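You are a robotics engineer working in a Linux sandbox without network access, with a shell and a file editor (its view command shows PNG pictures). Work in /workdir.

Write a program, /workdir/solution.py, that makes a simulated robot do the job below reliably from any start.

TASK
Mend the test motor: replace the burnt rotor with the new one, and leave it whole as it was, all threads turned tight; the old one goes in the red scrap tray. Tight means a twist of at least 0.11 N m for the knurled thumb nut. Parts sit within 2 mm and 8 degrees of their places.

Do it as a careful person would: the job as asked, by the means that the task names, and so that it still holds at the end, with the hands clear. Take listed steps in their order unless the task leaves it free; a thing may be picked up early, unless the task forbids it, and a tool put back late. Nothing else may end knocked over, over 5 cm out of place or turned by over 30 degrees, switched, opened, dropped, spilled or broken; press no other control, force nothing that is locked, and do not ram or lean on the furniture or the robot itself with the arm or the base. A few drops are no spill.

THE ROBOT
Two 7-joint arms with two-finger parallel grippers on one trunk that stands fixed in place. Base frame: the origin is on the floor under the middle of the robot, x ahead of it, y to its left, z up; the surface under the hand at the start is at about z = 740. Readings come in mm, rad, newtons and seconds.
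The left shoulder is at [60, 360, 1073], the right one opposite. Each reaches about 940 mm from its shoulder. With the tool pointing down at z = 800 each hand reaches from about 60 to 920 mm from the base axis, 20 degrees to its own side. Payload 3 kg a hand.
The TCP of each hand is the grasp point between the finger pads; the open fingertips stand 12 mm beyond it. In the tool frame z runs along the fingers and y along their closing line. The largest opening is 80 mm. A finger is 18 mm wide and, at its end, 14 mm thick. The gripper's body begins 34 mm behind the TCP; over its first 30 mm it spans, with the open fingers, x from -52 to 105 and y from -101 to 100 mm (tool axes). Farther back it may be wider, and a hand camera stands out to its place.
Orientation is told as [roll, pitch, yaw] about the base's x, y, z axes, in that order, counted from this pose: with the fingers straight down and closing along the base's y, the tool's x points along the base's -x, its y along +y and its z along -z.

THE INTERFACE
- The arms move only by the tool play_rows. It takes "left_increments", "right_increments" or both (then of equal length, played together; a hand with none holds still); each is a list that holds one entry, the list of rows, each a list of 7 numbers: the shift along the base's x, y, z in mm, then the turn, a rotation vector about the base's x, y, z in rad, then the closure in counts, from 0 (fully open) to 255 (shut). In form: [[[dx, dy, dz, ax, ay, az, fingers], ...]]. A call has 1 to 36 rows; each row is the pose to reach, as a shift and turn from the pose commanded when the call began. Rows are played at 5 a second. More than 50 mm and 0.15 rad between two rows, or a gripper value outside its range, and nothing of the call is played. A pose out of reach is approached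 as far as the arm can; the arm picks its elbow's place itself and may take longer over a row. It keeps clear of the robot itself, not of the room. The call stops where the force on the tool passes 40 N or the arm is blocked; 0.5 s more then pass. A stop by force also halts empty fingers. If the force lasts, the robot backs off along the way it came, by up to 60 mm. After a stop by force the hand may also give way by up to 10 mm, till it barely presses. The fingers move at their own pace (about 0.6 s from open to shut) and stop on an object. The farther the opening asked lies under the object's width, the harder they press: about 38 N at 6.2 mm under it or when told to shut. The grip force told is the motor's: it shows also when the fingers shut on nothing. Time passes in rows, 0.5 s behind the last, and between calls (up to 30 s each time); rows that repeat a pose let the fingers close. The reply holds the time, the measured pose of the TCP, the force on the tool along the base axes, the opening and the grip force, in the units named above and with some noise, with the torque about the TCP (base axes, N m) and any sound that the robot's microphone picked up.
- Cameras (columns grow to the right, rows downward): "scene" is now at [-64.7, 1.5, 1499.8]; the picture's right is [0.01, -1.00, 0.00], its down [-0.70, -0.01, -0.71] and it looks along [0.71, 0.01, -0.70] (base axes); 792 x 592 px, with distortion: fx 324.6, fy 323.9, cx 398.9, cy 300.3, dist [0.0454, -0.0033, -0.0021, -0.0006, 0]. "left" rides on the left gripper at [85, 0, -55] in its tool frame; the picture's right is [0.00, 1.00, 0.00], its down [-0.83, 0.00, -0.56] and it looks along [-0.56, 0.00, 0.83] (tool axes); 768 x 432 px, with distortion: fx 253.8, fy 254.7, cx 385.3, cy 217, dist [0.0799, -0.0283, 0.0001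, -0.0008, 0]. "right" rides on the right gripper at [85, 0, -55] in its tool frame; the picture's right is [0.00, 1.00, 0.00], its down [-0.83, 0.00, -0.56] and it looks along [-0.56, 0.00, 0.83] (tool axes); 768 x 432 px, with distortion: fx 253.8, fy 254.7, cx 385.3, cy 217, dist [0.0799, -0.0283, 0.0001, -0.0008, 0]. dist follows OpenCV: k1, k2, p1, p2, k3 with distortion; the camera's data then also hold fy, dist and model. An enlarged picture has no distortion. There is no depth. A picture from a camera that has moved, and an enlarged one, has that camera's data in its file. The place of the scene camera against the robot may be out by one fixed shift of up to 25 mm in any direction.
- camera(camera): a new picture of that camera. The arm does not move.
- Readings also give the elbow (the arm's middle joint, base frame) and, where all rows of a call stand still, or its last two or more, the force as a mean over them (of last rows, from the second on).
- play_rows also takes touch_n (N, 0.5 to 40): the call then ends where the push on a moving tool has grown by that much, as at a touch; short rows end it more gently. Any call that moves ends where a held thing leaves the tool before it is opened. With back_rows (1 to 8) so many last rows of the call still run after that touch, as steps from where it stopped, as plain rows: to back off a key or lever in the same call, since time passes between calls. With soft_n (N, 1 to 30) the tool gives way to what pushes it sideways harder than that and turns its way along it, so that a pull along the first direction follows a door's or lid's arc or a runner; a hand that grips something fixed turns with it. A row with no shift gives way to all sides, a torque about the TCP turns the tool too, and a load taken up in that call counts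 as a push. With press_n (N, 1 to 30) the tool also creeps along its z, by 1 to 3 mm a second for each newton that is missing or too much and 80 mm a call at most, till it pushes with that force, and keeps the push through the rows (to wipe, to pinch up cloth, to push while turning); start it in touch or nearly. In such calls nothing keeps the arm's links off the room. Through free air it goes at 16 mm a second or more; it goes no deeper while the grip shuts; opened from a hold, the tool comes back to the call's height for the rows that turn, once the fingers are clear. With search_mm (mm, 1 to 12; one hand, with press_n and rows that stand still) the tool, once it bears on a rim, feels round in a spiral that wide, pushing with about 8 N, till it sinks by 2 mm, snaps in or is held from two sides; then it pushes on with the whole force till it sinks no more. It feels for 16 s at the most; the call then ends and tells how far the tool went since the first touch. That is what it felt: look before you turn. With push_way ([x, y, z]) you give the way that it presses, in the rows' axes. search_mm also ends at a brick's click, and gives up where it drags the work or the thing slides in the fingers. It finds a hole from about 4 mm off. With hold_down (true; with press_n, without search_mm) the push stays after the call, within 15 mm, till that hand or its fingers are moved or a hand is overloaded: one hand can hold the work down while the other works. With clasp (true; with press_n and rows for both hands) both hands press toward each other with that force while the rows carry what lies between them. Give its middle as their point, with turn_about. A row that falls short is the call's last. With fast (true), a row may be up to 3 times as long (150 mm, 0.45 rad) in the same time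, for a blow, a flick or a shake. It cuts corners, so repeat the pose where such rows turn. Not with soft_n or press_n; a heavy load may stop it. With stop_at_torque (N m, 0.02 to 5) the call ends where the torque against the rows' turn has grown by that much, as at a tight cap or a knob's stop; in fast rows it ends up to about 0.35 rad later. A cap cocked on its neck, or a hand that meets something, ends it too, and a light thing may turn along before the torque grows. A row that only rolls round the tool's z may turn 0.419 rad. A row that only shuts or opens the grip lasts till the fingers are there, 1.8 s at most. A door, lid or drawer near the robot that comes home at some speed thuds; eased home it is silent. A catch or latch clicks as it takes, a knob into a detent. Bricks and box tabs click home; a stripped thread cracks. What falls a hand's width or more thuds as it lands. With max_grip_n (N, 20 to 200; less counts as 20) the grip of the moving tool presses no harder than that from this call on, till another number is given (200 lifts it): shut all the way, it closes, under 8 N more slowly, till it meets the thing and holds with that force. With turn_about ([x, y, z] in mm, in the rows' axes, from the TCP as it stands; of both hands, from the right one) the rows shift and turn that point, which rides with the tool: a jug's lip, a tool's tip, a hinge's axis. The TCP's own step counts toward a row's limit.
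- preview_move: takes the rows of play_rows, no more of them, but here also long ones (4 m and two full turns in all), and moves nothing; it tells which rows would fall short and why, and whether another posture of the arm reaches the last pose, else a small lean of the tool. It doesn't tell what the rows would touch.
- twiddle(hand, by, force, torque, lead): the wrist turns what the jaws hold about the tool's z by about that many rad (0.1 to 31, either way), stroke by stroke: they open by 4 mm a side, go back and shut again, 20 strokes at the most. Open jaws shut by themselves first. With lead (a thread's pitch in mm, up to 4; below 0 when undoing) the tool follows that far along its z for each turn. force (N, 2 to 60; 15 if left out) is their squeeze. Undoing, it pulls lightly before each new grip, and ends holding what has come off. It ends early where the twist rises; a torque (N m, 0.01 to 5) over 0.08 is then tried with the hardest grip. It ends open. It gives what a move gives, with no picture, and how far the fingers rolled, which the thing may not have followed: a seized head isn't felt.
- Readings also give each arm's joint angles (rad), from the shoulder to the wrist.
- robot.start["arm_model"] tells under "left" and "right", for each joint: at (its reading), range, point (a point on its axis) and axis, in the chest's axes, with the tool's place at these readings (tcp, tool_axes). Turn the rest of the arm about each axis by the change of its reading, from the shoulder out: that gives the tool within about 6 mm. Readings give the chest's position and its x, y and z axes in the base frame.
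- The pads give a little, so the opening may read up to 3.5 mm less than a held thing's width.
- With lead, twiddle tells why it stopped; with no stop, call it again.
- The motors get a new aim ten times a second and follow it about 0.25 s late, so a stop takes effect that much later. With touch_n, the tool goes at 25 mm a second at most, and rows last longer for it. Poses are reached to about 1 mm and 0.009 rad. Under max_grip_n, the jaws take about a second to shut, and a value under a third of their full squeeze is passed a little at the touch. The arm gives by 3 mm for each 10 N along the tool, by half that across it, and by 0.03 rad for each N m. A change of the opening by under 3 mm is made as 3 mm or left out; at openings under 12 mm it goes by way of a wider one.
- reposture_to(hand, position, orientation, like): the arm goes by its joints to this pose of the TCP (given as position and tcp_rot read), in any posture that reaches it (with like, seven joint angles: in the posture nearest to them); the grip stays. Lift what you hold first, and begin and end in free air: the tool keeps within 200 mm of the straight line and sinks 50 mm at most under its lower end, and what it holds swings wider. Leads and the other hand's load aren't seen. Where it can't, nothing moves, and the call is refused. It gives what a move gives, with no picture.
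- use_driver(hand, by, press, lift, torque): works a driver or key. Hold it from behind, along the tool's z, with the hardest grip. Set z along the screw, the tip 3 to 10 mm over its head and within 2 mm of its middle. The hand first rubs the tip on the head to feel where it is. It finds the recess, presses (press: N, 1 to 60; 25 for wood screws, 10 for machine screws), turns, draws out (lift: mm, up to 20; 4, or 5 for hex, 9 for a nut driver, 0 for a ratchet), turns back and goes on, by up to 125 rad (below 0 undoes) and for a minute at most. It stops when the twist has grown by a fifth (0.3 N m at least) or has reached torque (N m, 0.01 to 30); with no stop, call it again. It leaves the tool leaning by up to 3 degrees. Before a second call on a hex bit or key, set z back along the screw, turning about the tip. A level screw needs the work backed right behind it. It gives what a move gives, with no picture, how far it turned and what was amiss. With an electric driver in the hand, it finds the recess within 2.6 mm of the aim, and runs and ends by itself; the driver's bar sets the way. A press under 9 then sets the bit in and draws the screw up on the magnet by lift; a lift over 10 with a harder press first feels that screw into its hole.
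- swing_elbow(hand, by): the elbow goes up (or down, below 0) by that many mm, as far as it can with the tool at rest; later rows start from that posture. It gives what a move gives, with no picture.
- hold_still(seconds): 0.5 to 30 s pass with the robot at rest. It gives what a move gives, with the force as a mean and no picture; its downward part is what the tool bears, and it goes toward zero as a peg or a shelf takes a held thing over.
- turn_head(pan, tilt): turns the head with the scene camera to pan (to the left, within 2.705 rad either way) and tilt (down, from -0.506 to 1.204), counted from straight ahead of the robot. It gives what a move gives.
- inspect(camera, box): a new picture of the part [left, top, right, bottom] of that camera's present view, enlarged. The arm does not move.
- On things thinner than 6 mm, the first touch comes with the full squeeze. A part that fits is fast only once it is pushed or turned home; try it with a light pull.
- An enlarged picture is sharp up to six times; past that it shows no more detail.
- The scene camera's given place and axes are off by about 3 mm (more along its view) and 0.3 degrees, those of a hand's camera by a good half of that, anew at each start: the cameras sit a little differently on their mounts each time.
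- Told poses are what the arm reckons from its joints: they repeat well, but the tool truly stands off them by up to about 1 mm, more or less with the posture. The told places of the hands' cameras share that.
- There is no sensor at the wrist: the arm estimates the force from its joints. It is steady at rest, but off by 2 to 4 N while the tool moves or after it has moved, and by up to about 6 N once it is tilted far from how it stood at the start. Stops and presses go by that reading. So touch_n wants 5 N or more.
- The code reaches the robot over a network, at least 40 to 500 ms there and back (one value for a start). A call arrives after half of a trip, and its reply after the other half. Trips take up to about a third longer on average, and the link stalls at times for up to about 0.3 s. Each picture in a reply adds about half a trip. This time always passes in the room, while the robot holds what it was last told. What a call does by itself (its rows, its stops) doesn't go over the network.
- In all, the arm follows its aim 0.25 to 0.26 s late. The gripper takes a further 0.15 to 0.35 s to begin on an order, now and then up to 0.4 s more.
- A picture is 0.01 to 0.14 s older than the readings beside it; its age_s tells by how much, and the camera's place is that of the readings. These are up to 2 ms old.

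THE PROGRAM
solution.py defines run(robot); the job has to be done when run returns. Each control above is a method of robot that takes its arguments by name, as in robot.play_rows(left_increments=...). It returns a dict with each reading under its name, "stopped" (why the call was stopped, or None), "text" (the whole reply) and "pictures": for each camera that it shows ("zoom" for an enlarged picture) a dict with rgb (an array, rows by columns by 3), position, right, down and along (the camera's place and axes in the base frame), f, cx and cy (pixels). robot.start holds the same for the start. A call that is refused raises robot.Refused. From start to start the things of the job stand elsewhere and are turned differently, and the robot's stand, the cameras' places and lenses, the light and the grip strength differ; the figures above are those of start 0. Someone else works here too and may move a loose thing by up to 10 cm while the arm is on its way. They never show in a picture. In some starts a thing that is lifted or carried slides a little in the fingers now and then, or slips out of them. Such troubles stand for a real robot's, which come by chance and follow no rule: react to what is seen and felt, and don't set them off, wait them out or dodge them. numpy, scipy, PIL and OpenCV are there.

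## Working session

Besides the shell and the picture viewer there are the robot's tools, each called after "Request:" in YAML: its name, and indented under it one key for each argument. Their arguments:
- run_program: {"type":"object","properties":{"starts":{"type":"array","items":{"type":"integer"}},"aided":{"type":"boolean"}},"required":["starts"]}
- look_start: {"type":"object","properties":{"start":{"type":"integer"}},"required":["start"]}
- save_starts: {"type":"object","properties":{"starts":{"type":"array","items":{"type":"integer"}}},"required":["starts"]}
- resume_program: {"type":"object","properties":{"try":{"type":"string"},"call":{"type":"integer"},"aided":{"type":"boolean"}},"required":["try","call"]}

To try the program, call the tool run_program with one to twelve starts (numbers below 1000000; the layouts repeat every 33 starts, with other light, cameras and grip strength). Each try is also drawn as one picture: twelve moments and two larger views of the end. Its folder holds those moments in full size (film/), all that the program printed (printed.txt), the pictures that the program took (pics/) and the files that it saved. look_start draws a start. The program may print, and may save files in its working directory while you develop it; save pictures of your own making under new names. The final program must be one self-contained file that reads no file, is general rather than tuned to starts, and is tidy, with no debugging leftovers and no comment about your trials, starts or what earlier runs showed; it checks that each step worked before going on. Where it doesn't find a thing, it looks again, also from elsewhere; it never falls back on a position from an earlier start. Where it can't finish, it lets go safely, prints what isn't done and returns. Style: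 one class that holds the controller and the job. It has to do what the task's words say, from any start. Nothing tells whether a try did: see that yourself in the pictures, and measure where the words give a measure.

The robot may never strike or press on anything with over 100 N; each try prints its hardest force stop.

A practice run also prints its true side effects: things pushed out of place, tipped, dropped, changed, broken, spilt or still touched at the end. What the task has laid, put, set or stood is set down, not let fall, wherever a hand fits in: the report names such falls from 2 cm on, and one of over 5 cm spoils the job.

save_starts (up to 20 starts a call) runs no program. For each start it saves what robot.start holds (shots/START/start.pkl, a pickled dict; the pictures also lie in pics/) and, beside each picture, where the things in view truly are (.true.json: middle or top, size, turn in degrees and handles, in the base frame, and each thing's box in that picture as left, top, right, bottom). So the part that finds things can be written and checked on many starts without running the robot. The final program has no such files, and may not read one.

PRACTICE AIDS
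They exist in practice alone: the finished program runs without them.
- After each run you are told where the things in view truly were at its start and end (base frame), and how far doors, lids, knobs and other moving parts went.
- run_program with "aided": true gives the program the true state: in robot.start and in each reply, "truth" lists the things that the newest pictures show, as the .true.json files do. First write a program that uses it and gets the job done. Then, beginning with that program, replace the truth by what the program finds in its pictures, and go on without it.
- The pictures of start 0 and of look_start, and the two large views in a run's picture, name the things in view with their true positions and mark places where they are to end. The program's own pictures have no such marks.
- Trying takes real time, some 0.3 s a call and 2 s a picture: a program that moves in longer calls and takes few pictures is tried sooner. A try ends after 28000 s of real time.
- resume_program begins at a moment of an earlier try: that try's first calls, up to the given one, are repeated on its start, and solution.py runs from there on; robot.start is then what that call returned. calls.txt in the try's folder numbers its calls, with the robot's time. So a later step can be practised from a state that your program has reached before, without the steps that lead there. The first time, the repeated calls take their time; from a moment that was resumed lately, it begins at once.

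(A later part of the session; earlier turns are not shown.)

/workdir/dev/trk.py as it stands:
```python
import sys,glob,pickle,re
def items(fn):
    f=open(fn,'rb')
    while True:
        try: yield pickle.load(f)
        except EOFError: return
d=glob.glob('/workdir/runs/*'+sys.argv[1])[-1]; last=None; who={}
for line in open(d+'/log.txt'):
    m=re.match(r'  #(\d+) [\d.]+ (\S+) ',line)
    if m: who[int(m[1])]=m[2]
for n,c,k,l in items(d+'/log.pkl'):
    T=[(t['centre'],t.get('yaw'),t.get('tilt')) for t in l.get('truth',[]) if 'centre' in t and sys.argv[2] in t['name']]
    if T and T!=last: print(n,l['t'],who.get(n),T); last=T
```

Request:
run_program:
  starts: [147,155,156,157,158,159,160,161,162,163,164,165]
  aided: true

```text
start 147: the program ran to its end; ended at 553 s after 196 calls; force stops 0; side effects: none; picture: runs/038_start147/film.png
truly, at the start (base frame, mm): motor frame middle [770.0, 30.0, 798.0], turned 90.0 degrees; field stator middle [770.0, 30.0, 793.0], turned 90.0 degrees; new rotor middle [707.0, 85.0, 754.0], turned 175.0 degrees; bearing bridge middle [770.0, 30.0, 827.0], turned 90.0 degrees; knurled thumb nut middle [770.0, -3.0, 848.0], turned 90.0 degrees; knurled thumb nut middle [770.0, 63.0, 848.0], turned 90.0 degrees; burnt rotor middle [770.0, 30.0, 798.0], turned 90.0 degrees; red scrap tray top [770.0, 255.0, 743.0], turned 90.0 degrees; leaflet middle [553.0, 42.0, 873.0], turned 93.0 degrees; red scrap tray middle [770.0, 255.0, 760.0], turned 90.0 degrees; rotor holder middle [770.0, -150.0, 748.0], turned 90.0 degrees
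truly, at the end (base frame, mm): motor frame middle [770.0, 30.0, 798.0], turned 90.0 degrees; field stator middle [770.0, 30.0, 793.0], turned 90.0 degrees; new rotor middle [682.0, 5.0, 754.0], turned -37.0 degrees; bearing bridge middle [780.0, -269.0, 757.0], turned 90.0 degrees; knurled thumb nut middle [720.0, 390.0, 746.0], turned -17.0 degrees; knurled thumb nut middle [780.0, 390.0, 746.0], turned -26.0 degrees; burnt rotor middle [782.0, 254.0, 758.0], turned 1.0 degrees; red scrap tray top [770.0, 255.0, 743.0], turned 90.0 degrees; red scrap tray middle [770.0, 255.0, 760.0], turned 90.0 degrees
Trouble at 300: the new rotor is not where it was
Trouble at 422: the new rotor lies where no hand can take it
Trouble at 440: the new rotor lies where no hand can take it
Trouble at 460: the new rotor lies where no hand can take it
Trouble at 479: the new rotor lies where no hand can take it
Trouble at 499: the new rotor lies where no hand can take it
Trouble at 519: the new rotor lies where no hand can take it
Trouble at 539: the new rotor lies where no hand can take it
Not done: put in the new rotor, put on the bridge, straighten the stator, tighten the left nut, tighten the right nut
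sim t 553.4 calls 196 pics 47 cpu 158

start 155: the program ran to its end; ended at 723 s after 314 calls; force stops 0; side effects: none; picture: runs/038_start155/film.png
truly, at the start (base frame, mm): motor frame middle [720.0, -20.0, 798.0], turned 90.0 degrees; field stator middle [720.0, -20.0, 793.0], turned 90.0 degrees; new rotor middle [643.0, -132.0, 754.0], turned -77.0 degrees; bearing bridge middle [720.0, -20.0, 827.0], turned 90.0 degrees; knurled thumb nut middle [720.0, -53.0, 848.0], turned 90.0 degrees; knurled thumb nut middle [720.0, 13.0, 848.0], turned 90.0 degrees; burnt rotor middle [720.0, -20.0, 798.0], turned 90.0 degrees; red scrap tray top [720.0, 205.0, 743.0], turned 90.0 degrees; red scrap tray middle [720.0, 205.0, 760.0], turned 90.0 degrees; leaflet middle [482.0, -30.0, 873.0], turned 90.0 degrees; rotor holder middle [720.0, -200.0, 748.0], turned 90.0 degrees
truly, at the end (base frame, mm): motor frame middle [720.0, -20.0, 798.0], turned 89.0 degrees; field stator middle [721.0, -21.0, 793.0], turned 88.0 degrees; new rotor middle [720.0, -21.0, 798.0], turned -164.0 degrees; bearing bridge middle [720.0, -21.0, 827.0], turned 89.0 degrees; knurled thumb nut middle [720.0, -53.0, 848.0], turned -48.0 degrees; knurled thumb nut middle [720.0, 13.0, 848.0], turned -175.0 degrees; burnt rotor middle [713.0, 214.0, 758.0], turned -66.0 degrees; red scrap tray top [720.0, 205.0, 743.0], turned 90.0 degrees; red scrap tray middle [720.0, 205.0, 760.0], turned 90.0 degrees; rotor holder middle [720.0, -200.0, 748.0], turned 90.0 degrees
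The motor is mended.
sim t 723.2 calls 314 pics 40 cpu 41

start 156: the program ran to its end; ended at 803 s after 333 calls; force stops 0; side effects: none; picture: runs/038_start156/film.png
truly, at the start (base frame, mm): motor frame middle [720.0, 80.0, 798.0], turned 90.0 degrees; field stator middle [720.0, 80.0, 793.0], turned 90.0 degrees; new rotor middle [618.0, -128.0, 754.0], turned -104.0 degrees; bearing bridge middle [720.0, 80.0, 827.0], turned 90.0 degrees; knurled thumb nut middle [720.0, 47.0, 848.0], turned 90.0 degrees; knurled thumb nut middle [720.0, 113.0, 848.0], turned 90.0 degrees; burnt rotor middle [720.0, 80.0, 798.0], turned 90.0 degrees; red scrap tray top [720.0, 305.0, 743.0], turned 90.0 degrees; leaflet middle [496.0, 169.0, 873.0], turned 85.0 degrees; rotor holder middle [720.0, -100.0, 748.0], turned 90.0 degrees; red scrap tray middle [720.0, 305.0, 760.0], turned 90.0 degrees
truly, at the end (base frame, mm): motor frame middle [720.0, 80.0, 798.0], turned 89.0 degrees; field stator middle [721.0, 80.0, 793.0], turned 90.0 degrees; new rotor middle [720.0, 80.0, 798.0], turned 11.0 degrees; bearing bridge middle [719.0, 80.0, 827.0], turned 89.0 degrees; knurled thumb nut middle [720.0, 47.0, 848.0], turned -56.0 degrees; knurled thumb nut middle [720.0, 113.0, 848.0], turned -165.0 degrees; burnt rotor middle [726.0, 305.0, 758.0], turned -1.0 degrees; red scrap tray top [720.0, 305.0, 743.0], turned 90.0 degrees; red scrap tray middle [720.0, 305.0, 760.0], turned 90.0 degrees; leaflet middle [496.0, 169.0, 873.0], turned 85.0 degrees
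The motor is mended.
sim t 802.7 calls 333 pics 40 cpu 42

start 157: the program ran to its end; ended at 738 s after 315 calls; force stops 0; side effects: none; picture: runs/038_start157/film.png
truly, at the start (base frame, mm): motor frame middle [720.0, -20.0, 798.0], turned 90.0 degrees; field stator middle [720.0, -20.0, 793.0], turned 90.0 degrees; new rotor middle [912.0, -160.0, 754.0], turned -52.0 degrees; bearing bridge middle [720.0, -20.0, 827.0], turned 90.0 degrees; knurled thumb nut middle [720.0, -53.0, 848.0], turned 90.0 degrees; knurled thumb nut middle [720.0, 13.0, 848.0], turned 90.0 degrees; burnt rotor middle [720.0, -20.0, 798.0], turned 90.0 degrees; red scrap tray top [720.0, 205.0, 743.0], turned 90.0 degrees; leaflet middle [513.0, -143.0, 873.0], turned 88.0 degrees; rotor holder middle [720.0, -200.0, 748.0], turned 90.0 degrees; red scrap tray middle [720.0, 205.0, 760.0], turned 90.0 degrees
truly, at the end (base frame, mm): motor frame middle [720.0, -20.0, 798.0], turned 89.0 degrees; field stator middle [720.0, -21.0, 793.0], turned 88.0 degrees; new rotor middle [720.0, -21.0, 798.0], turned -175.0 degrees; bearing bridge middle [720.0, -21.0, 827.0], turned 89.0 degrees; knurled thumb nut middle [720.0, -53.0, 848.0], turned -47.0 degrees; knurled thumb nut middle [720.0, 13.0, 848.0], turned 39.0 degrees; burnt rotor middle [715.0, 211.0, 758.0], turned 117.0 degrees; red scrap tray top [720.0, 205.0, 743.0], turned 90.0 degrees; leaflet middle [513.0, -143.0, 873.0], turned 88.0 degrees; red scrap tray middle [720.0, 205.0, 760.0], turned 90.0 degrees; rotor holder middle [720.0, -200.0, 748.0], turned 90.0 degrees
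Trouble at 291: the burnt rotor is not where it was
The motor is mended.
sim t 738.0 calls 315 pics 42 cpu 45

start 158: the program ran to its end; ended at 777 s after 315 calls; force stops 0; side effects: none; picture: runs/038_start158/film.png
truly, at the start (base frame, mm): motor frame middle [770.0, -70.0, 798.0], turned 90.0 degrees; field stator middle [770.0, -70.0, 793.0], turned 90.0 degrees; new rotor middle [833.0, -232.0, 754.0], turned -131.0 degrees; bearing bridge middle [770.0, -70.0, 827.0], turned 90.0 degrees; knurled thumb nut middle [770.0, -103.0, 848.0], turned 90.0 degrees; knurled thumb nut middle [770.0, -37.0, 848.0], turned 90.0 degrees; burnt rotor middle [770.0, -70.0, 798.0], turned 90.0 degrees; red scrap tray top [770.0, 155.0, 743.0], turned 90.0 degrees; red scrap tray middle [770.0, 155.0, 760.0], turned 90.0 degrees; leaflet middle [533.0, -113.0, 873.0], turned 92.0 degrees
truly, at the end (base frame, mm): motor frame middle [770.0, -70.0, 798.0], turned 89.0 degrees; field stator middle [770.0, -70.0, 793.0], turned 89.0 degrees; new rotor middle [770.0, -70.0, 798.0], turned 178.0 degrees; bearing bridge middle [770.0, -70.0, 827.0], turned 89.0 degrees; knurled thumb nut middle [770.0, -103.0, 848.0], turned -49.0 degrees; knurled thumb nut middle [770.0, -37.0, 848.0], turned -166.0 degrees; burnt rotor middle [765.0, 164.0, 758.0], turned 117.0 degrees; red scrap tray top [770.0, 155.0, 743.0], turned 90.0 degrees; rotor holder middle [770.0, -250.0, 748.0], turned 90.0 degrees; leaflet middle [533.0, -113.0, 873.0], turned 92.0 degrees
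The motor is mended.
sim t 777.3 calls 315 pics 40 cpu 40

start 159: the program ran to its end; ended at 711 s after 321 calls; force stops 0; side effects: none; picture: runs/038_start159/film.png
truly, at the start (base frame, mm): motor frame middle [720.0, -70.0, 798.0], turned 90.0 degrees; field stator middle [720.0, -70.0, 793.0], turned 90.0 degrees; new rotor middle [831.0, -136.0, 754.0], turned -71.0 degrees; bearing bridge middle [720.0, -70.0, 827.0], turned 90.0 degrees; knurled thumb nut middle [720.0, -103.0, 848.0], turned 90.0 degrees; knurled thumb nut middle [720.0, -37.0, 848.0], turned 90.0 degrees; burnt rotor middle [720.0, -70.0, 798.0], turned 90.0 degrees; red scrap tray top [720.0, 155.0, 743.0], turned 90.0 degrees; leaflet middle [494.0, -131.0, 873.0], turned 90.0 degrees; rotor holder middle [720.0, -250.0, 748.0], turned 90.0 degrees; red scrap tray middle [720.0, 155.0, 760.0], turned 90.0 degrees
truly, at the end (base frame, mm): motor frame middle [720.0, -70.0, 798.0], turned 89.0 degrees; field stator middle [720.0, -70.0, 793.0], turned 89.0 degrees; new rotor middle [720.0, -70.0, 798.0], turned 161.0 degrees; bearing bridge middle [720.0, -70.0, 827.0], turned 89.0 degrees; knurled thumb nut middle [720.0, -103.0, 848.0], turned -48.0 degrees; knurled thumb nut middle [720.0, -37.0, 848.0], turned -149.0 degrees; burnt rotor middle [714.0, 162.0, 758.0], turned -63.0 degrees; red scrap tray top [720.0, 155.0, 743.0], turned 90.0 degrees; rotor holder middle [720.0, -250.0, 748.0], turned 90.0 degrees; leaflet middle [494.0, -131.0, 873.0], turned 90.0 degrees
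The motor is mended.
sim t 711.0 calls 321 pics 42 cpu 42

start 160: the program ran to its end; ended at 721 s after 308 calls; force stops 0; side effects: none; picture: runs/038_start160/film.png
truly, at the start (base frame, mm): motor frame middle [720.0, -70.0, 798.0], turned 90.0 degrees; field stator middle [720.0, -70.0, 793.0], turned 90.0 degrees; new rotor middle [643.0, -295.0, 754.0], turned -7.0 degrees; bearing bridge middle [720.0, -70.0, 827.0], turned 90.0 degrees; knurled thumb nut middle [720.0, -103.0, 848.0], turned 90.0 degrees; knurled thumb nut middle [720.0, -37.0, 848.0], turned 90.0 degrees; burnt rotor middle [720.0, -70.0, 798.0], turned 90.0 degrees; red scrap tray top [720.0, 155.0, 743.0], turned 90.0 degrees; leaflet middle [476.0, -201.0, 873.0], turned 88.0 degrees; rotor holder middle [720.0, -250.0, 748.0], turned 90.0 degrees; red scrap tray middle [720.0, 155.0, 760.0], turned 90.0 degrees
truly, at the end (base frame, mm): motor frame middle [720.0, -70.0, 798.0], turned 89.0 degrees; field stator middle [720.0, -70.0, 793.0], turned 89.0 degrees; new rotor middle [720.0, -70.0, 798.0], turned -167.0 degrees; bearing bridge middle [720.0, -70.0, 827.0], turned 90.0 degrees; knurled thumb nut middle [720.0, -103.0, 848.0], turned -108.0 degrees; knurled thumb nut middle [720.0, -37.0, 848.0], turned -142.0 degrees; burnt rotor middle [708.0, 176.0, 758.0], turned -62.0 degrees; red scrap tray top [720.0, 155.0, 743.0], turned 90.0 degrees; leaflet middle [476.0, -201.0, 873.0], turned 88.0 degrees; rotor holder middle [720.0, -250.0, 748.0], turned 90.0 degrees
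Trouble at 335: the bridge is not where it was
The motor is mended.
sim t 721.1 calls 308 pics 41 cpu 48

start 161: the program ran to its end; ended at 725 s after 333 calls; force stops 0; side effects: none; picture: runs/038_start161/film.png
truly, at the start (base frame, mm): motor frame middle [770.0, -120.0, 798.0], turned 90.0 degrees; field stator middle [770.0, -120.0, 793.0], turned 90.0 degrees; new rotor middle [700.0, -262.0, 755.0], turned -90.0 degrees; bearing bridge middle [770.0, -120.0, 827.0], turned 90.0 degrees; knurled thumb nut middle [770.0, -153.0, 848.0], turned 90.0 degrees; knurled thumb nut middle [770.0, -87.0, 848.0], turned 90.0 degrees; burnt rotor middle [770.0, -120.0, 798.0], turned 90.0 degrees; red scrap tray top [770.0, 105.0, 743.0], turned 90.0 degrees; red scrap tray middle [770.0, 105.0, 760.0], turned 90.0 degrees; leaflet middle [519.0, -114.0, 873.0], turned 90.0 degrees; rotor holder middle [767.0, -277.0, 748.0], turned 68.0 degrees
truly, at the end (base frame, mm): motor frame middle [770.0, -120.0, 798.0], turned 89.0 degrees; field stator middle [771.0, -120.0, 793.0], turned 90.0 degrees; new rotor middle [770.0, -120.0, 798.0], turned -31.0 degrees; bearing bridge middle [769.0, -120.0, 827.0], turned 90.0 degrees; knurled thumb nut middle [770.0, -153.0, 848.0], turned -51.0 degrees; knurled thumb nut middle [770.0, -87.0, 848.0], turned -162.0 degrees; burnt rotor middle [761.0, 120.0, 758.0], turned -63.0 degrees; red scrap tray top [770.0, 105.0, 743.0], turned 90.0 degrees; rotor holder middle [768.0, -277.0, 748.0], turned 69.0 degrees; leaflet middle [519.0, -114.0, 873.0], turned 90.0 degrees
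Trouble at 306: the new rotor is not where it was
The motor is mended.
sim t 724.6 calls 333 pics 48 cpu 67

start 162: the program ran to its end; ended at 772 s after 316 calls; force stops 0; side effects: none; picture: runs/038_start162/film.png
truly, at the start (base frame, mm): motor frame middle [720.0, -20.0, 798.0], turned 90.0 degrees; field stator middle [720.0, -20.0, 793.0], turned 90.0 degrees; new rotor middle [695.0, -130.0, 754.0], turned 67.0 degrees; bearing bridge middle [720.0, -20.0, 827.0], turned 90.0 degrees; knurled thumb nut middle [720.0, -53.0, 848.0], turned 90.0 degrees; knurled thumb nut middle [720.0, 13.0, 848.0], turned 90.0 degrees; burnt rotor middle [720.0, -20.0, 798.0], turned 90.0 degrees; red scrap tray top [720.0, 205.0, 743.0], turned 90.0 degrees; leaflet middle [491.0, -14.0, 873.0], turned 90.0 degrees; red scrap tray middle [720.0, 205.0, 760.0], turned 90.0 degrees; rotor holder middle [720.0, -200.0, 748.0], turned 90.0 degrees
truly, at the end (base frame, mm): motor frame middle [720.0, -20.0, 798.0], turned 89.0 degrees; field stator middle [721.0, -21.0, 793.0], turned 91.0 degrees; new rotor middle [720.0, -21.0, 798.0], turned -180.0 degrees; bearing bridge middle [720.0, -21.0, 827.0], turned 90.0 degrees; knurled thumb nut middle [720.0, -53.0, 848.0], turned -44.0 degrees; knurled thumb nut middle [720.0, 13.0, 848.0], turned 11.0 degrees; burnt rotor middle [715.0, 209.0, 758.0], turned 112.0 degrees; red scrap tray top [720.0, 205.0, 743.0], turned 90.0 degrees; red scrap tray middle [720.0, 205.0, 760.0], turned 90.0 degrees; rotor holder middle [720.0, -200.0, 748.0], turned 90.0 degrees
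The motor is mended.
sim t 772.2 calls 316 pics 41 cpu 44

start 163: the program ran to its end; ended at 775 s after 319 calls; force stops 0; side effects: none; picture: runs/038_start163/film.png
truly, at the start (base frame, mm): motor frame middle [720.0, 30.0, 798.0], turned 90.0 degrees; field stator middle [720.0, 30.0, 793.0], turned 90.0 degrees; new rotor middle [646.0, 31.0, 754.0], turned -126.0 degrees; bearing bridge middle [720.0, 30.0, 827.0], turned 90.0 degrees; knurled thumb nut middle [720.0, -3.0, 848.0], turned 90.0 degrees; knurled thumb nut middle [720.0, 63.0, 848.0], turned 90.0 degrees; burnt rotor middle [720.0, 30.0, 798.0], turned 90.0 degrees; red scrap tray top [720.0, 255.0, 743.0], turned 90.0 degrees; leaflet middle [477.0, 31.0, 873.0], turned 91.0 degrees; red scrap tray middle [720.0, 255.0, 760.0], turned 90.0 degrees; rotor holder middle [720.0, -150.0, 748.0], turned 90.0 degrees
truly, at the end (base frame, mm): motor frame middle [720.0, 30.0, 798.0], turned 89.0 degrees; field stator middle [720.0, 30.0, 793.0], turned 89.0 degrees; new rotor middle [720.0, 30.0, 798.0], turned -79.0 degrees; bearing bridge middle [720.0, 30.0, 827.0], turned 89.0 degrees; knurled thumb nut middle [720.0, -3.0, 848.0], turned -61.0 degrees; knurled thumb nut middle [720.0, 63.0, 848.0], turned -162.0 degrees; burnt rotor middle [726.0, 254.0, 758.0], turned -1.0 degrees; red scrap tray top [720.0, 255.0, 743.0], turned 90.0 degrees; red scrap tray middle [720.0, 255.0, 760.0], turned 90.0 degrees
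The motor is mended.
sim t 775.1 calls 319 pics 41 cpu 45

start 164: the program ran to its end; ended at 810 s after 347 calls; force stops 0; side effects: none; picture: runs/038_start164/film.png
truly, at the start (base frame, mm): motor frame middle [770.0, -20.0, 798.0], turned 90.0 degrees; field stator middle [770.0, -20.0, 793.0], turned 90.0 degrees; new rotor middle [789.0, 98.0, 754.0], turned -62.0 degrees; bearing bridge middle [770.0, -20.0, 827.0], turned 90.0 degrees; knurled thumb nut middle [770.0, -53.0, 848.0], turned 90.0 degrees; knurled thumb nut middle [770.0, 13.0, 848.0], turned 90.0 degrees; burnt rotor middle [770.0, -20.0, 798.0], turned 90.0 degrees; red scrap tray top [770.0, 205.0, 743.0], turned 90.0 degrees; leaflet middle [560.0, -134.0, 873.0], turned 85.0 degrees; rotor holder middle [770.0, -200.0, 748.0], turned 90.0 degrees; red scrap tray middle [770.0, 205.0, 760.0], turned 90.0 degrees
truly, at the end (base frame, mm): motor frame middle [770.0, -20.0, 798.0], turned 89.0 degrees; field stator middle [770.0, -20.0, 793.0], turned 89.0 degrees; new rotor middle [770.0, -20.0, 798.0], turned 158.0 degrees; bearing bridge middle [770.0, -21.0, 827.0], turned 90.0 degrees; knurled thumb nut middle [770.0, -53.0, 848.0], turned -48.0 degrees; knurled thumb nut middle [770.0, 13.0, 848.0], turned -173.0 degrees; burnt rotor middle [777.0, 205.0, 758.0], turned -1.0 degrees; red scrap tray top [770.0, 206.0, 743.0], turned 90.0 degrees; leaflet middle [560.0, -134.0, 873.0], turned 85.0 degrees; red scrap tray middle [770.0, 206.0, 760.0], turned 90.0 degrees; rotor holder middle [770.0, -200.0, 748.0], turned 90.0 degrees
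The motor is mended.
sim t 809.5 calls 347 pics 46 cpu 75

start 165: the program ran to its end; ended at 805 s after 310 calls; force stops 0; side effects: none; picture: runs/038_start165/film.png
truly, at the start (base frame, mm): motor frame middle [720.0, -120.0, 798.0], turned 90.0 degrees; field stator middle [720.0, -120.0, 793.0], turned 90.0 degrees; new rotor middle [621.0, -62.0, 754.0], turned 28.0 degrees; bearing bridge middle [720.0, -120.0, 827.0], turned 90.0 degrees; knurled thumb nut middle [720.0, -153.0, 848.0], turned 90.0 degrees; knurled thumb nut middle [720.0, -87.0, 848.0], turned 90.0 degrees; burnt rotor middle [720.0, -120.0, 798.0], turned 90.0 degrees; red scrap tray top [720.0, 105.0, 743.0], turned 90.0 degrees; red scrap tray middle [720.0, 105.0, 760.0], turned 90.0 degrees; leaflet middle [474.0, -123.0, 873.0], turned 91.0 degrees; rotor holder middle [720.0, -300.0, 748.0], turned 90.0 degrees
truly, at the end (base frame, mm): motor frame middle [720.0, -120.0, 798.0], turned 89.0 degrees; field stator middle [720.0, -120.0, 793.0], turned 89.0 degrees; new rotor middle [720.0, -120.0, 798.0], turned 17.0 degrees; bearing bridge middle [720.0, -121.0, 827.0], turned 89.0 degrees; knurled thumb nut middle [720.0, -153.0, 848.0], turned -48.0 degrees; knurled thumb nut middle [720.0, -87.0, 848.0], turned -168.0 degrees; burnt rotor middle [704.0, 127.0, 758.0], turned -62.0 degrees; red scrap tray top [720.0, 105.0, 743.0], turned 90.0 degrees; rotor holder middle [720.0, -300.0, 748.0], turned 90.0 degrees; leaflet middle [474.0, -123.0, 873.0], turned 91.0 degrees
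Trouble at 315: the burnt rotor is not where it was
The motor is mended.
sim t 805.0 calls 310 pics 43 cpu 49
```

```bash
cd /workdir/dev; grep -v '^  fit' ../runs/038_start147/log.txt | awk '/^== 2[5-9]/{f=1} f' | cut -c1-150 | head -120
```

```text
== 261.1 scrap burnt rotor cpu 22
 pick left burnt rotor cost 0.0 [ 2.  0. 44.] [-0.71  0.   -0.71]
  #99 266.4 travel<take_turn r 14 [600.2, -439.7, 1079.3] [0.002, -0.001, 0.0] F [0.2, -0.5, 1.7] w 35.8 0.1 q2 -0.019 q6 -0.148 
  #100 270.4 travel<approach l 16 [770.4, 67.2, 872.5] [-0.003, -0.784, -1.568] F [0.0, 1.9, 1.5] w 25.9 0.0 q2 0.494 q6 -1.752 
  #101 pic v015.png
  #102 271.8 pick<pick l 1 [770.9, 53.0, 857.4] [-0.004, -0.791, -1.567] F [-0.8, 1.1, 1.9] w 25.9 0.1 q2 0.497 q6 -1.754 
  #103 273.8 feel<pick l 7 [770.4, 31.9, 836.3] [-0.004, -0.791, -1.567] F [-0.4, 1.7, 2.9] w 25.9 0.1 q2 0.494 q6 -1.744 
  #104 275.0 jaws<shut l 1 [770.3, 31.9, 836.2] [-0.003, -0.791, -1.569] F [-0.2, 1.7, 2.9] w 13.0 44.7 q2 0.494 q6 -1.744 
  #105 278.0 pick<pick l 12 [770.4, 32.4, 950.5] [-0.003, -0.791, -1.567] F [-0.5, 1.2, -0.9] w 13.0 43.9 q2 0.511 q6 -1.628 
  #106 279.2 travel<approach l swing_elbow [770.5, 31.5, 951.4] [-0.003, -0.791, -1.569] F [-1.7, 1.3, 0.4] w 13.0 43.7 q2 0.356 q6 -1.689 ['left hand
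  #107 284.1 travel<approach l 21 [770.9, 239.6, 951.1] [-0.426, 0.349, 0.796] F [0.3, -0.1, -0.4] w 13.0 44.2 q2 -0.108 q6 0.518 
  #108 286.7 travel<approach l 10 [771.2, 290.5, 846.8] [-0.145, 0.48, 1.459] F [-0.6, 1.7, 1.1] w 13.0 44.0 q2 -0.194 q6 0.958 
  #109 pic v016.png
  #110 288.4 travel<approach l 4 [769.9, 289.9, 805.7] [-0.145, 0.479, 1.461] F [-0.1, 0.8, 1.0] w 13.0 44.1 q2 -0.169 q6 0.922 
  #111 pic v017.png
  #112 290.4 set_down<scrap l 2 [770.2, 290.1, 788.5] [-0.139, 0.472, 1.47] F [0.0, 1.4, -0.1] w 13.0 43.3 q2 -0.164 q6 0.92 
  #113 292.0 feel<set_down l 5 [770.4, 290.4, 776.6] [-0.143, 0.478, 1.468] F [0.3, 0.0, 4.2] w 13.0 43.9 q2 -0.154 q6 0.902 
  #114 293.2 jaws<release l 1 [769.8, 290.2, 775.5] [-0.143, 0.478, 1.468] F [0.0, 0.5, 3.1] w 26.0 0.0 q2 -0.152 q6 0.902 
  #115 294.6 release<set_down l 4 [765.1, 313.4, 819.1] [-0.143, 0.478, 1.468] F [-0.3, 0.7, 0.9] w 26.0 0.0 q2 -0.178 q6 0.908 
  #116 pic v018.png
== 294.6 install new rotor cpu 25
 pick left new rotor cost 5.9 [ 0.  0. 50.] [-1. -0. -0.]
  #117 299.5 travel<approach l 8 [725.3, 126.0, 807.7] [0.262, 0.056, 1.283] F [1.0, 0.3, -0.6] w 17.9 0.0 q2 -0.314 q6 1.443 
  #118 pic v019.png
!! TROUBLE the new rotor is not where it was
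  #119 301.6 jaws<tidy_up l 1 [724.9, 126.3, 807.9] [0.26, 0.058, 1.283] F [1.2, 0.5, -0.7] w 30.0 0.0 q2 -0.312 q6 1.443 
  #120 303.6 travel<lookout l 6 [706.5, 151.4, 939.9] [0.0, 0.351, 1.571] F [-1.2, 1.1, 1.0] w 30.0 0.1 q2 -0.325 q6 1.419 
  #121 pic v020.png
  #122 305.6 travel<lookout l 5 [705.9, 246.9, 940.3] [-0.002, 0.703, 1.567] F [-0.2, 1.0, 2.1] w 30.0 0.0 q2 -0.246 q6 1.026 
  #123 pic v021.png
  #124 311.9 travel<lookout l 12 [684.8, 110.2, 853.8] [0.0, -0.002, 0.522] F [0.7, 0.0, 0.3] w 30.0 0.1 q2 -0.304 q6 0.745 
  #125 pic v022.png
== 311.9 install new rotor cpu 34
 pick left new rotor cost 6.9 [ 0.  0. 39.] [-0.97 -0.14 -0.2 ]
  #126 325.5 travel<approach l 9 [701.1, 160.9, 808.2] [0.232, 0.391, 1.135] F [2.4, -0.1, -0.6] w 38.0 0.0 q2 -0.244 q6 1.049 
  #127 pic v023.png
  #128 338.3 travel<sweep_out l 21 [690.9, 188.9, 818.8] [-0.197, -0.141, -1.338] F [1.5, -1.4, -0.3] w 80.0 0.0 q2 0.119 q6 -1.26 
  #129 342.1 travel<sweep_out l 16 [683.4, 208.7, 818.1] [0.146, -0.004, -3.142] F [0.6, 0.5, 1.2] w 80.0 0.0 q2 0.422 q6 -2.834 
  #130 343.0 sweep_out<take l 1 [683.8, 205.0, 798.8] [0.153, 0.0, -3.141] F [0.4, 0.9, 0.9] w 80.0 0.1 q2 0.412 q6 -2.827 
  #131 344.8 feel<sweep_out l 6 [684.1, 200.7, 769.7] [0.153, 0.0, -3.14] F [0.4, 1.6, 0.4] w 80.0 0.1 q2 0.391 q6 -2.813 
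  #132 349.6 feel<sweep_out l 21 [683.9, 140.4, 770.9] [0.153, 0.002, -3.14] F [0.6, 4.6, 2.5] w 79.8 0.1 q2 0.37 q6 -2.735 ['the left forearm leant o
  #133 351.7 feel<sweep_out l 17 [682.9, 123.3, 769.9] [0.154, -0.002, 3.142] F [0.8, 0.0, 0.9] w 80.0 0.0 q2 0.372 q6 -2.709 ['the left forearm leant
  #134 353.5 sweep_out<take l 6 [684.3, 201.0, 768.2] [0.152, 0.0, -3.141] F [0.4, -1.3, 0.6] w 80.0 0.0 q2 0.384 q6 -2.817 
  #135 354.9 sweep_out<take l 4 [683.6, 208.9, 819.4] [0.141, 0.002, -3.14] F [-0.2, 0.2, -0.7] w 80.0 0.0 q2 0.422 q6 -2.826 
  #136 356.1 travel<lookout l swing_elbow [683.6, 208.6, 819.4] [0.143, 0.002, -3.142] F [0.1, 0.5, -0.5] w 80.0 0.0 q2 0.276 q6 -2.932 ['left hand ou
  #137 358.3 travel<lookout l 8 [682.7, 33.1, 940.7] [-0.002, 0.0, 3.14] F [0.1, 0.3, -1.5] w 80.0 0.1 q2 0.269 q6 -2.555 
  #138 pic v024.png
  #139 362.5 travel<lookout l 17 [682.7, 33.0, 940.0] [-0.005, -0.001, -1.051] F [1.2, -1.4, 0.8] w 80.0 0.1 q2 -0.084 q6 -0.606 
  #140 pic v025.png
  #141 370.0 travel<lookout l 18 [684.6, 47.3, 854.3] [-0.003, -0.002, 1.049] F [0.5, -0.9, 0.1] w 80.0 0.0 q2 -0.431 q6 1.297 
  #142 pic v026.png
  #143 384.1 travel<sweep_out l swing_elbow [685.3, 47.9, 854.2] [-0.004, -0.003, 1.047] F [-0.8, 0.2, 0.1] w 80.0 0.0 q2 -0.293 q6 1.365 ['left hand 
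  #144 389.1 travel<sweep_out l 21 [674.0, 113.7, 885.0] [-0.133, 0.066, -1.578] F [1.2, 0.3, -0.6] w 80.0 0.1 q2 0.159 q6 -1.117 
  #145 392.1 travel<sweep_out l 12 [669.0, 147.4, 819.8] [-0.154, -0.152, -2.869] F [1.4, -0.8, -1.2] w 80.0 0.1 q2 0.321 q6 -2.358 
  #146 392.9 sweep_out<take l 1 [664.7, 149.2, 799.9] [-0.152, -0.152, -2.868] F [1.3, -0.2, 0.2] w 80.0 0.1 q2 0.314 q6 -2.349 
  #147 394.8 feel<sweep_out l 6 [660.0, 152.6, 770.7] [-0.152, -0.152, -2.868] F [1.1, -1.0, 0.8] w 80.0 0.0 q2 0.304 q6 -2.339 
  #148 399.6 feel<sweep_out l 21 [674.8, 94.0, 770.7] [-0.152, -0.152, -2.868] F [1.8, 0.9, 0.1] w 80.0 0.0 q2 0.314 q6 -2.29 
  #149 400.8 feel<sweep_out l 3 [677.1, 84.9, 770.5] [-0.152, -0.152, -2.868] F [1.3, 0.8, 0.6] w 80.0 0.1 q2 0.316 q6 -2.283 
  #150 402.4 sweep_out<take l 5 [659.1, 152.9, 770.5] [-0.15, -0.15, -2.869] F [2.4, -0.5, -0.8] w 80.0 0.2 q2 0.311 q6 -2.335 
  #151 403.9 sweep_out<take l 4 [668.1, 147.1, 819.1] [-0.152, -0.15, -2.869] F [1.4, -1.0, -1.1] w 80.0 0.1 q2 0.335 q6 -2.349 
  #152 407.2 travel<lookout l 13 [664.9, -83.7, 939.8] [0.0, 0.356, -2.096] F [-0.5, 0.2, -2.2] w 80.0 0.1 q2 0.185 q6 -1.19 
  #153 pic v027.png
  #154 413.0 travel<lookout l 21 [691.4, 80.9, 940.2] [-0.307, 0.344, 0.375] F [0.2, 0.5, 0.5] w 80.0 0.0 q2 0.045 q6 0.494 
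  #155 416.3 travel<lookout l 10 [702.3, 148.7, 940.0] [0.004, 0.703, 1.571] F [0.2, 0.3, 0.8] w 80.0 0.0 q2 -0.007 q6 1.168 
  #156 pic v028.png
  #157 422.3 travel<lookout l 11 [709.7, 18.4, 854.1] [0.002, 0.352, 0.525] F [1.1, 0.2, 0.6] w 80.0 0.1 q2 -0.003 q6 0.833 
  #158 pic v029.png
!! TROUBLE the new rotor lies where no hand can take it
  #159 432.3 travel<lookout l 6 [713.6, 63.5, 939.9] [0.002, 0.353, 1.047] F [1.0, -0.6, 1.7] w 80.0 0.1 q2 -0.07 q6 1.197 
  #160 pic v030.png
  #161 434.7 travel<lookout l 7 [677.1, 168.3, 940.2] [-0.003, 0.698, 1.567] F [-0.5, 1.2, 1.9] w 80.0 0.1 q2 -0.021 q6 1.114 
  #162 pic v031.png
  #163 440.1 travel<lookout l 7 [696.3, 31.2, 854.0] [0.002, 0.353, 1.049] F [0.2, -0.2, 0.1] w 80.0 0.0 q2 -0.072 q6 1.175 
  #164 pic v032.png
== 440.1 install new rotor cpu 84
!! TROUBLE the new rotor lies where no hand can take it
  #165 451.4 travel<lookout l 5 [714.3, 63.6, 940.7] [0.0, 0.354, 1.049] F [1.3, -0.4, 0.3] w 80.0 0.0 q2 -0.096 q6 1.19 
  #166 pic v033.png
  #167 453.8 travel<lookout l 7 [678.5, 168.4, 939.8] [-0.002, 0.696, 1.571] F [-1.1, 0.9, 1.7] w 80.0 0.0 q2 -0.051 q6 1.114 
  #168 pic v034.png
  #169 459.8 travel<lookout l 7 [695.7, 31.1, 854.2] [0.002, 0.349, 1.051] F [1.5, 1.2, 1.4] w 80.0 0.1 q2 -0.066 q6 1.182 
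  #170 pic v035.png
== 459.8 install new rotor cpu 98
!! TROUBLE the new rotor lies where no hand can take it
  #171 471.6 travel<lookout l 5 [714.3, 63.5, 940.1] [0.002, 0.351, 1.051] F [1.0, 0.3, -0.3] w 80.0 0.0 q2 -0.091 q6 1.196 
  #172 pic v036.png
  #173 473.8 travel<lookout l 7 [677.4, 168.4, 939.8] [-0.003, 0.701, 1.571] F [0.2, 1.1, 1.2] w 80.0 0.1 q2 -0.042 q6 1.108 
  #174 pic v037.png
  #175 479.4 travel<lookout l 7 [695.4, 31.0, 854.1] [0.002, 0.351, 1.047] F [0.0, 0.7, -1.0] w 80.0 0.2 q2 -0.087 q6 1.169 
  #176 pic v038.png
== 479.4 install new rotor cpu 112
!! TROUBLE the new rotor lies where no hand can take it
  #177 491.3 travel<lookout l 5 [713.8, 62.6, 940.0] [0.002, 0.353, 1.047] F [0.2, 0.5, 1.5] w 80.0 0.1 q2 -0.112 q6 1.187 
  #178 pic v039.png
  #179 493.5 travel<lookout l 7 [677.8, 168.5, 940.2] [-0.002, 0.702, 1.571] F [-0.1, 0.5, 1.0] w 80.0 0.1 q2 -0.066 q6 1.105 
  #180 pic v040.png
  #181 498.8 travel<lookout l 7 [695.8, 30.2, 854.2] [0.0, 0.347, 1.042] F [0.6, 1.1, 0.2] w 80.0 0.0 q2 -0.106 q6 1.162 
  #182 pic v041.png
== 498.8 install new rotor cpu 125
!! TROUBLE the new rotor lies where no hand can take it
  #183 511.5 travel<lookout l 5 [714.6, 63.5, 939.9] [-0.002, 0.347, 1.044] F [1.3, 0.0, -0.5] w 80.0 0.1 q2 -0.131 q6 1.178 
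  #184 pic v042.png
  #185 513.8 travel<lookout l 7 [678.2, 168.3, 939.8] [-0.004, 0.7, 1.566] F [-0.7, 1.0, 1.5] w 80.0 0.0 q2 -0.086 q6 1.101 
  #186 pic v043.png
  #187 519.2 travel<lookout l 7 [695.1, 31.0, 854.2] [-0.003, 0.349, 1.044] F [0.0, 0.3, 0.6] w 80.0 0.1 q2 -0.094 q6 1.162 
  #188 pic v044.png
== 519.2 install new rotor cpu 139
!! TROUBLE the new rotor lies where no hand can take it
  #189 531.2 travel<lookout l 5 [714.1, 63.3, 939.8] [-0.003, 0.349, 1.045] F [1.6, 0.2, 1.1] w 80.0 0.1 q2 -0.119 q6 1.18 
  #190 pic v045.png
  #191 533.5 travel<lookout l 7 [678.1, 168.3, 940.1] [0.005, 0.702, 1.572] F [0.0, 0.5, 0.8] w 80.0 0.1 q2 -0.115 q6 1.101 
  #192 pic v046.png
  #193 538.9 travel<lookout l 7 [695.6, 31.1, 853.8] [0.004, 0.349, 1.045] F [0.6, 0.5, 0.5] w 80.0 0.1 q2 -0.117 q6 1.159 
  #194 pic v047.png
== 538.9 install new rotor cpu 152
!! TROUBLE the new rotor lies where no hand can take it
== 538.9 withdraw left cpu 157
  #195 552.2 travel<withdraw l 14 [600.1, 439.7, 1080.1] [-0.002, -0.002, 0.0] F [1.0, -0.7, -0.1] w 80.0 0.0 q2 -0.314 q6 -0.145 
== 552.2 withdraw right cpu 158
  #196 553.4 travel<withdraw r 3 [600.1, -440.0, 1079.9] [0.002, -0.001, 0.0] F [0.2, -0.9, 0.0] w 35.8 0.0 q2 -0.021 q6 -0.148 
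```

View /workdir/runs/038_start147/film.png

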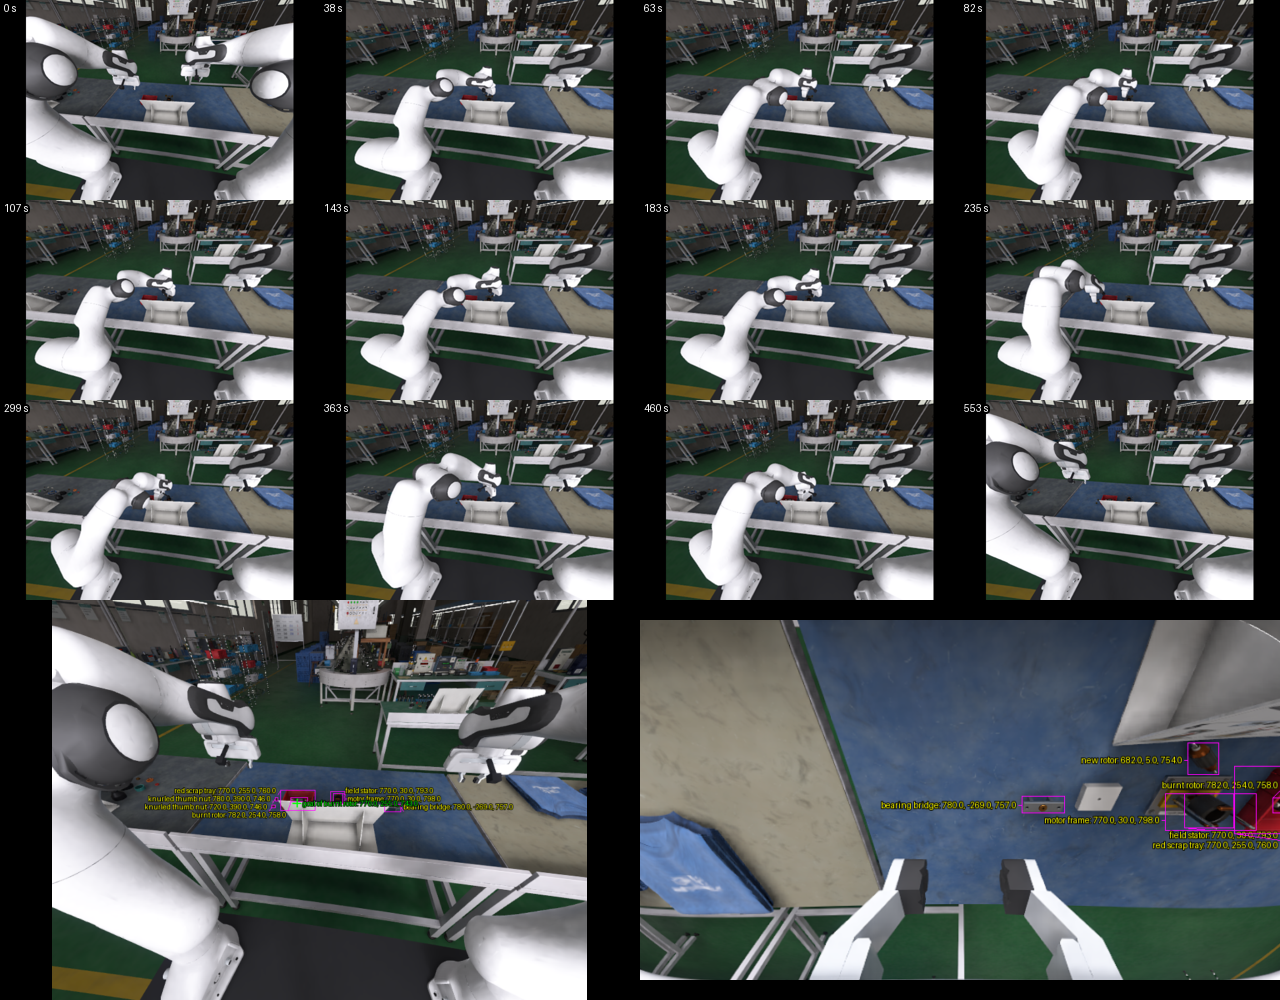

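```bash
cd /workdir/dev; grep -v '^  fit' ../runs/038_start147/log.txt | grep "leant" | cut -c100-400; grep -l "leant" ../runs/03[4-8]*/log.txt; python3 trk.py 038_start147 "new rotor" | tail -30; cat st.py | head -40; grep -n "fit.*leaflet" ../runs/038_start147/log.txt | cut -c1-200 | head -4;  grep -n "fit.*new rotor" ../runs/038_start147/log.txt | awk '$8>0.5' | cut -c1-200 | head -30
```

```text
.8 0.1 q2 0.37 q6 -2.735 ['the left forearm leant on something, up to 5 N']
0.0 0.0 q2 0.372 q6 -2.709 ['the left forearm leant on something, up to 5 N', "stopped in row 7 (left hand): the force on the tool changed by as much as was asked; the commanded pose now lies on the row's line, as far along as the tool got"]
../runs/038_start147/log.txt
1 1.3 rise [([707.0, 85.0, 754.0], 175.0, 90)]
117 299.5 travel<approach [([684.0, 117.0, 754.0], 5.0, 90)]
132 349.6 feel<sweep_out [([685.0, 75.0, 754.0], 0.0, 90)]
133 351.7 feel<sweep_out [([684.0, 54.0, 754.0], 1.0, 91)]
134 353.5 sweep_out<take [([684.0, 54.0, 754.0], 0.0, 90)]
148 399.6 feel<sweep_out [([684.0, 12.0, 754.0], -27.0, 90)]
149 400.8 feel<sweep_out [([682.0, 5.0, 754.0], -37.0, 90)]
"""load(run, fitno) -> stand-in controller in the state of a real run just after that fit"""
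import sys; _a=sys.argv; sys.argv=['x']; exec(open('/workdir/dev/fake.py').read().split("if __name__")[0]); sys.argv=_a
V=True; T0=time.time()
def items(fn):
    f=open(fn,'rb')
    while True:
        try: yield pickle.load(f)
        except EOFError: return
def load(run,n,slip=0):
    global F
    d=glob.glob('/workdir/runs/*'+run)[-1]; st=int(run.split('start')[1])
    rec=next(r for r in items(d+'/fits.pkl') if r['n']==n)
    F=Fake(st%33,slip,0); W={k:(p,R) for k,p,R in rec['scene'] if k!='base'}; W[rec['name']]=squared(rec['name'],rec['res']) if rec['name'] in SEATS else rec['res']
    F.W=dict(W); F.gap={k:0. for k in NUTS if k in W and W[k][0][2]>840}
    l=[x[3] for x in items(d+'/log.pkl') if x[3]['t']<=rec['t']][-1]
    F.st.update({k:v for k,v in l.items() if k not in ('truth',)})
    j=Blind(F); j.state=F.st; j.things=dict(W); j.missing={}; j.laid={'burnt rotor'}
    for h in HANDS: j.reset_aim(h); j.opening[h]=j.width(h); j.cameras[h].mat=0
    return j
11:  fit1 spot leaflet q 0.94 at [652.6  45.7 740. ] z [-0. -0.  1.] moved [47.1 13.8  0. ] [ 0.   -0.    0.22] ERR [  99.6    3.7 -133. ] tilt 0
12:  fit2 spot leaflet q 1.00 at [652.4  45.9 740.1] z [-0. -0.  1.] moved [-0.2  0.2  0.1] [ 0. -0.  0.] ERR [  99.4    3.9 -132.9] tilt 0
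13:  fit3 spot leaflet q 0.97 at [652.4  46.  740.2] z [-0. -0.  1.] moved [-0.   0.1  0.1] [ 0. -0.  0.] ERR [  99.4    4.  -132.8] tilt 0
14:  fit4 spot leaflet q 0.99 at [652.4  45.7 740.1] z [-0. -0.  1.] moved [54.1 19.   0.1] [ 0.   -0.    0.22] ERR [  99.4    3.7 -132.9] tilt 0
44:  fit34 spot new rotor q 0.72 at [705.6  78.  756.6] z [ 0.09  1.   -0.01] moved [ 2.9  0.6 -2.9] [ 0.01 -0.01 -0.02] ERR [-0.9 -0.9  2.5] tilt 90
45:  fit35 spot new rotor q 0.67 at [706.7  78.2 754.2] z [ 0.09  1.   -0.  ] moved [1.1 0.1 0.1] [-0.  0. -0.] ERR [ 0.2 -0.8  0.2] tilt 90
46:  fit36 spot new rotor q 0.68 at [706.   77.7 755.7] z [ 0.11  0.99 -0.05] moved [ 1.9 -0.4  0.1] [ 0.11 -0.01  0.05] ERR [-0.3 -1.2  1.4] tilt 90
47:  fit37 spot new rotor q 0.67 at [706.7  78.2 754.2] z [ 0.09  1.   -0.  ] moved [0.7 0.4 0.1] [-0.    0.    0.02] ERR [ 0.2 -0.8  0.2] tilt 90
48:  fit38 spot new rotor q 0.53 at [704.9  79.6 757.8] z [-0.05 -1.   -0.08] moved [ 5.7 -3.5 -3.1] [-0.    0.01 -0.06] ERR [ -2.4 -11.5   3.3] tilt 90
49:  fit39 spot new rotor q 0.49 at [706.6  78.8 754.2] z [-0.08 -1.   -0.  ] moved [ 1.7 -0.8  0. ] [ 0.    0.   -0.03] ERR [ -0.9 -12.2   0.2] tilt 90
50:  fit40 spot new rotor q 0.50 at [706.3  78.6 754.9] z [-0.08 -1.    0.01] moved [ 1.3 -5.4  2.6] [ 0.05 -0.   -0.01] ERR [ -1.2 -12.4   1. ] tilt 90
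51:  fit41 spot new rotor q 0.49 at [706.5  78.8 754.2] z [-0.08 -1.   -0.  ] moved [0.2 0.1 0. ] [0. 0. 0.] ERR [ -1.  -12.3   0.2] tilt 90
52:  fit42 spot new rotor q 0.25 at [694.4  83.8 776.4] z [ 0.43  0.61 -0.67] moved [ 1.5 -1.   0.2] [ 0.04 -0.03 -0.02] ERR [-10.    2.5  18.3] tilt 90
53:  fit43 spot new rotor q 0.20 at [699.2  81.  754.1] z [0.58 0.82 0.  ] moved [ 4.8 -2.8  0. ] [ 0. -0. -0.] ERR [-4.3  0.9  0.1] tilt 90
54:  fit44 spot new rotor q 0.52 at [705.6  79.  757.1] z [-0.08 -1.   -0.02] moved [ 3.   1.5 -2.4] [ 0.05 -0.01 -0.01] ERR [ -1.9 -12.1   2.9] tilt 90
55:  fit45 spot new rotor q 0.48 at [706.6  78.8 754.2] z [-0.08 -1.   -0.  ] moved [ 0.9 -0.2  0. ] [0. 0. 0.] ERR [ -0.9 -12.3   0.2] tilt 90
56:  fit46 spot new rotor q 0.51 at [706.   77.9 755.4] z [-0.11 -0.99  0.06] moved [ 1.9 -0.3 -0.2] [ 0.1  -0.01  0.05] ERR [ -1.7 -13.2   1.7] tilt 90
57:  fit47 spot new rotor q 0.46 at [706.6  78.7 754.2] z [-0.09 -1.    0.  ] moved [0.6 0.8 0. ] [-0.    0.    0.02] ERR [ -1.  -12.4   0.2] tilt 90
58:  fit48 spot new rotor q 0.69 at [705.1  78.5 757.2] z [0.07 1.   0.03] moved [ 6.  -4.5 -3.7] [-0.05  0.01 -0.08] ERR [-1.4 -0.4  3.4] tilt 90
59:  fit49 spot new rotor q 0.66 at [706.6  78.2 754.2] z [ 0.09  1.   -0.  ] moved [ 1.5 -0.4  0.1] [-0.    0.   -0.02] ERR [ 0.2 -0.7  0.2] tilt 90
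60:  fit50 spot new rotor q 0.70 at [706.3  78.1 755.1] z [ 0.09  1.   -0.02] moved [ 1.3 -5.9  2.8] [ 0.04 -0.   -0.02] ERR [-0.2 -0.8  1. ] tilt 90
61:  fit51 spot new rotor q 0.67 at [706.7  78.2 754.2] z [ 0.09  1.   -0.  ] moved [0.4 0.1 0.1] [-0.  0.  0.] ERR [ 0.2 -0.8  0.2] tilt 90
62:  fit52 spot new rotor q 0.23 at [694.6  84.1 775.9] z [-0.43 -0.58  0.69] moved [ 1.7 -0.7 -0.3] [ 0.01 -0.03 -0.04] ERR [-15.   -4.4  26.1] tilt 90
63:  fit53 spot new rotor q 0.18 at [700.   81.7 754.1] z [-0.62 -0.78 -0.  ] moved [ 5.4 -2.5  0. ] [ 0.   -0.   -0.03] ERR [-10.8  -8.1   0.1] tilt 90
64:  fit54 spot new rotor q 0.15 at [770.4  29.2 795.1] z [-0.01  0.    1.  ] moved [-0.1  0.  -0.3] [-0.   -0.01  0.  ] ERR [ 63.4 -55.8  47.2] tilt 90
68:  fit55 spot new rotor q 0.62 at [706.1  77.9 755.8] z [ 0.09  0.99 -0.04] moved [-0.2  0.5  0.2] [ 0.04 -0.01 -0.02] ERR [-0.3 -1.1  1.6] tilt 90
69:  fit56 spot new rotor q 0.62 at [706.2  78.5 754.1] z [ 0.1  1.  -0. ] moved [ 0.1  0.6 -0. ] [-0.01  0.   -0.  ] ERR [-0.2 -0.5  0.1] tilt 90
70:  fit57 spot new rotor q 0.62 at [706.2  77.9 755.6] z [ 0.09  0.99 -0.04] moved [-0.3 -0.5  1.8] [ 0.07  0.01 -0.01] ERR [-0.3 -1.   1.3] tilt 90
71:  fit58 spot new rotor q 0.61 at [706.2  78.4 754.1] z [ 0.1  1.  -0. ] moved [ 0.1  0.5 -0. ] [-0.01  0.   -0.  ] ERR [-0.2 -0.5  0.1] tilt 90
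72:  fit59 spot new rotor q 0.46 at [706.1  78.6 755.4] z [-0.09 -1.    0.01] moved [ 1.5 -5.8  4. ] [ 0.17 -0.    0.01] ERR [ -1.4 -12.5   1.4] tilt 90
73:  fit60 spot new rotor q 0.42 at [706.   78.7 754.1] z [-0.09 -1.    0.  ] moved [-0.1  0.1  0. ] [-0.  0.  0.] ERR [ -1.5 -12.4   0.1] tilt 90
74:  fit61 spot new rotor q 0.44 at [706.1  78.8 755.6] z [-0.09 -1.   -0.01] moved [ 0.9 -0.6  1.6] [ 0.01  0.01 -0.03] ERR [ -1.4 -12.3   1.5] tilt 90
75:  fit62 spot new rotor q 0.42 at [706.   78.7 754.1] z [-0.09 -1.    0.  ] moved [-0.1 -0.1  0. ] [-0.  0.  0.] ERR [ -1.5 -12.4   0.1] tilt 90
76:  fit63 spot new rotor q 0.35 at [765.8  43.3 767.5] z [ 0.19 -0.15  0.97] moved [-6.2 -1.6  3. ] [-0.08  0.03  0.06] ERR [ 59.9 -42.7  19.5] tilt 90
```

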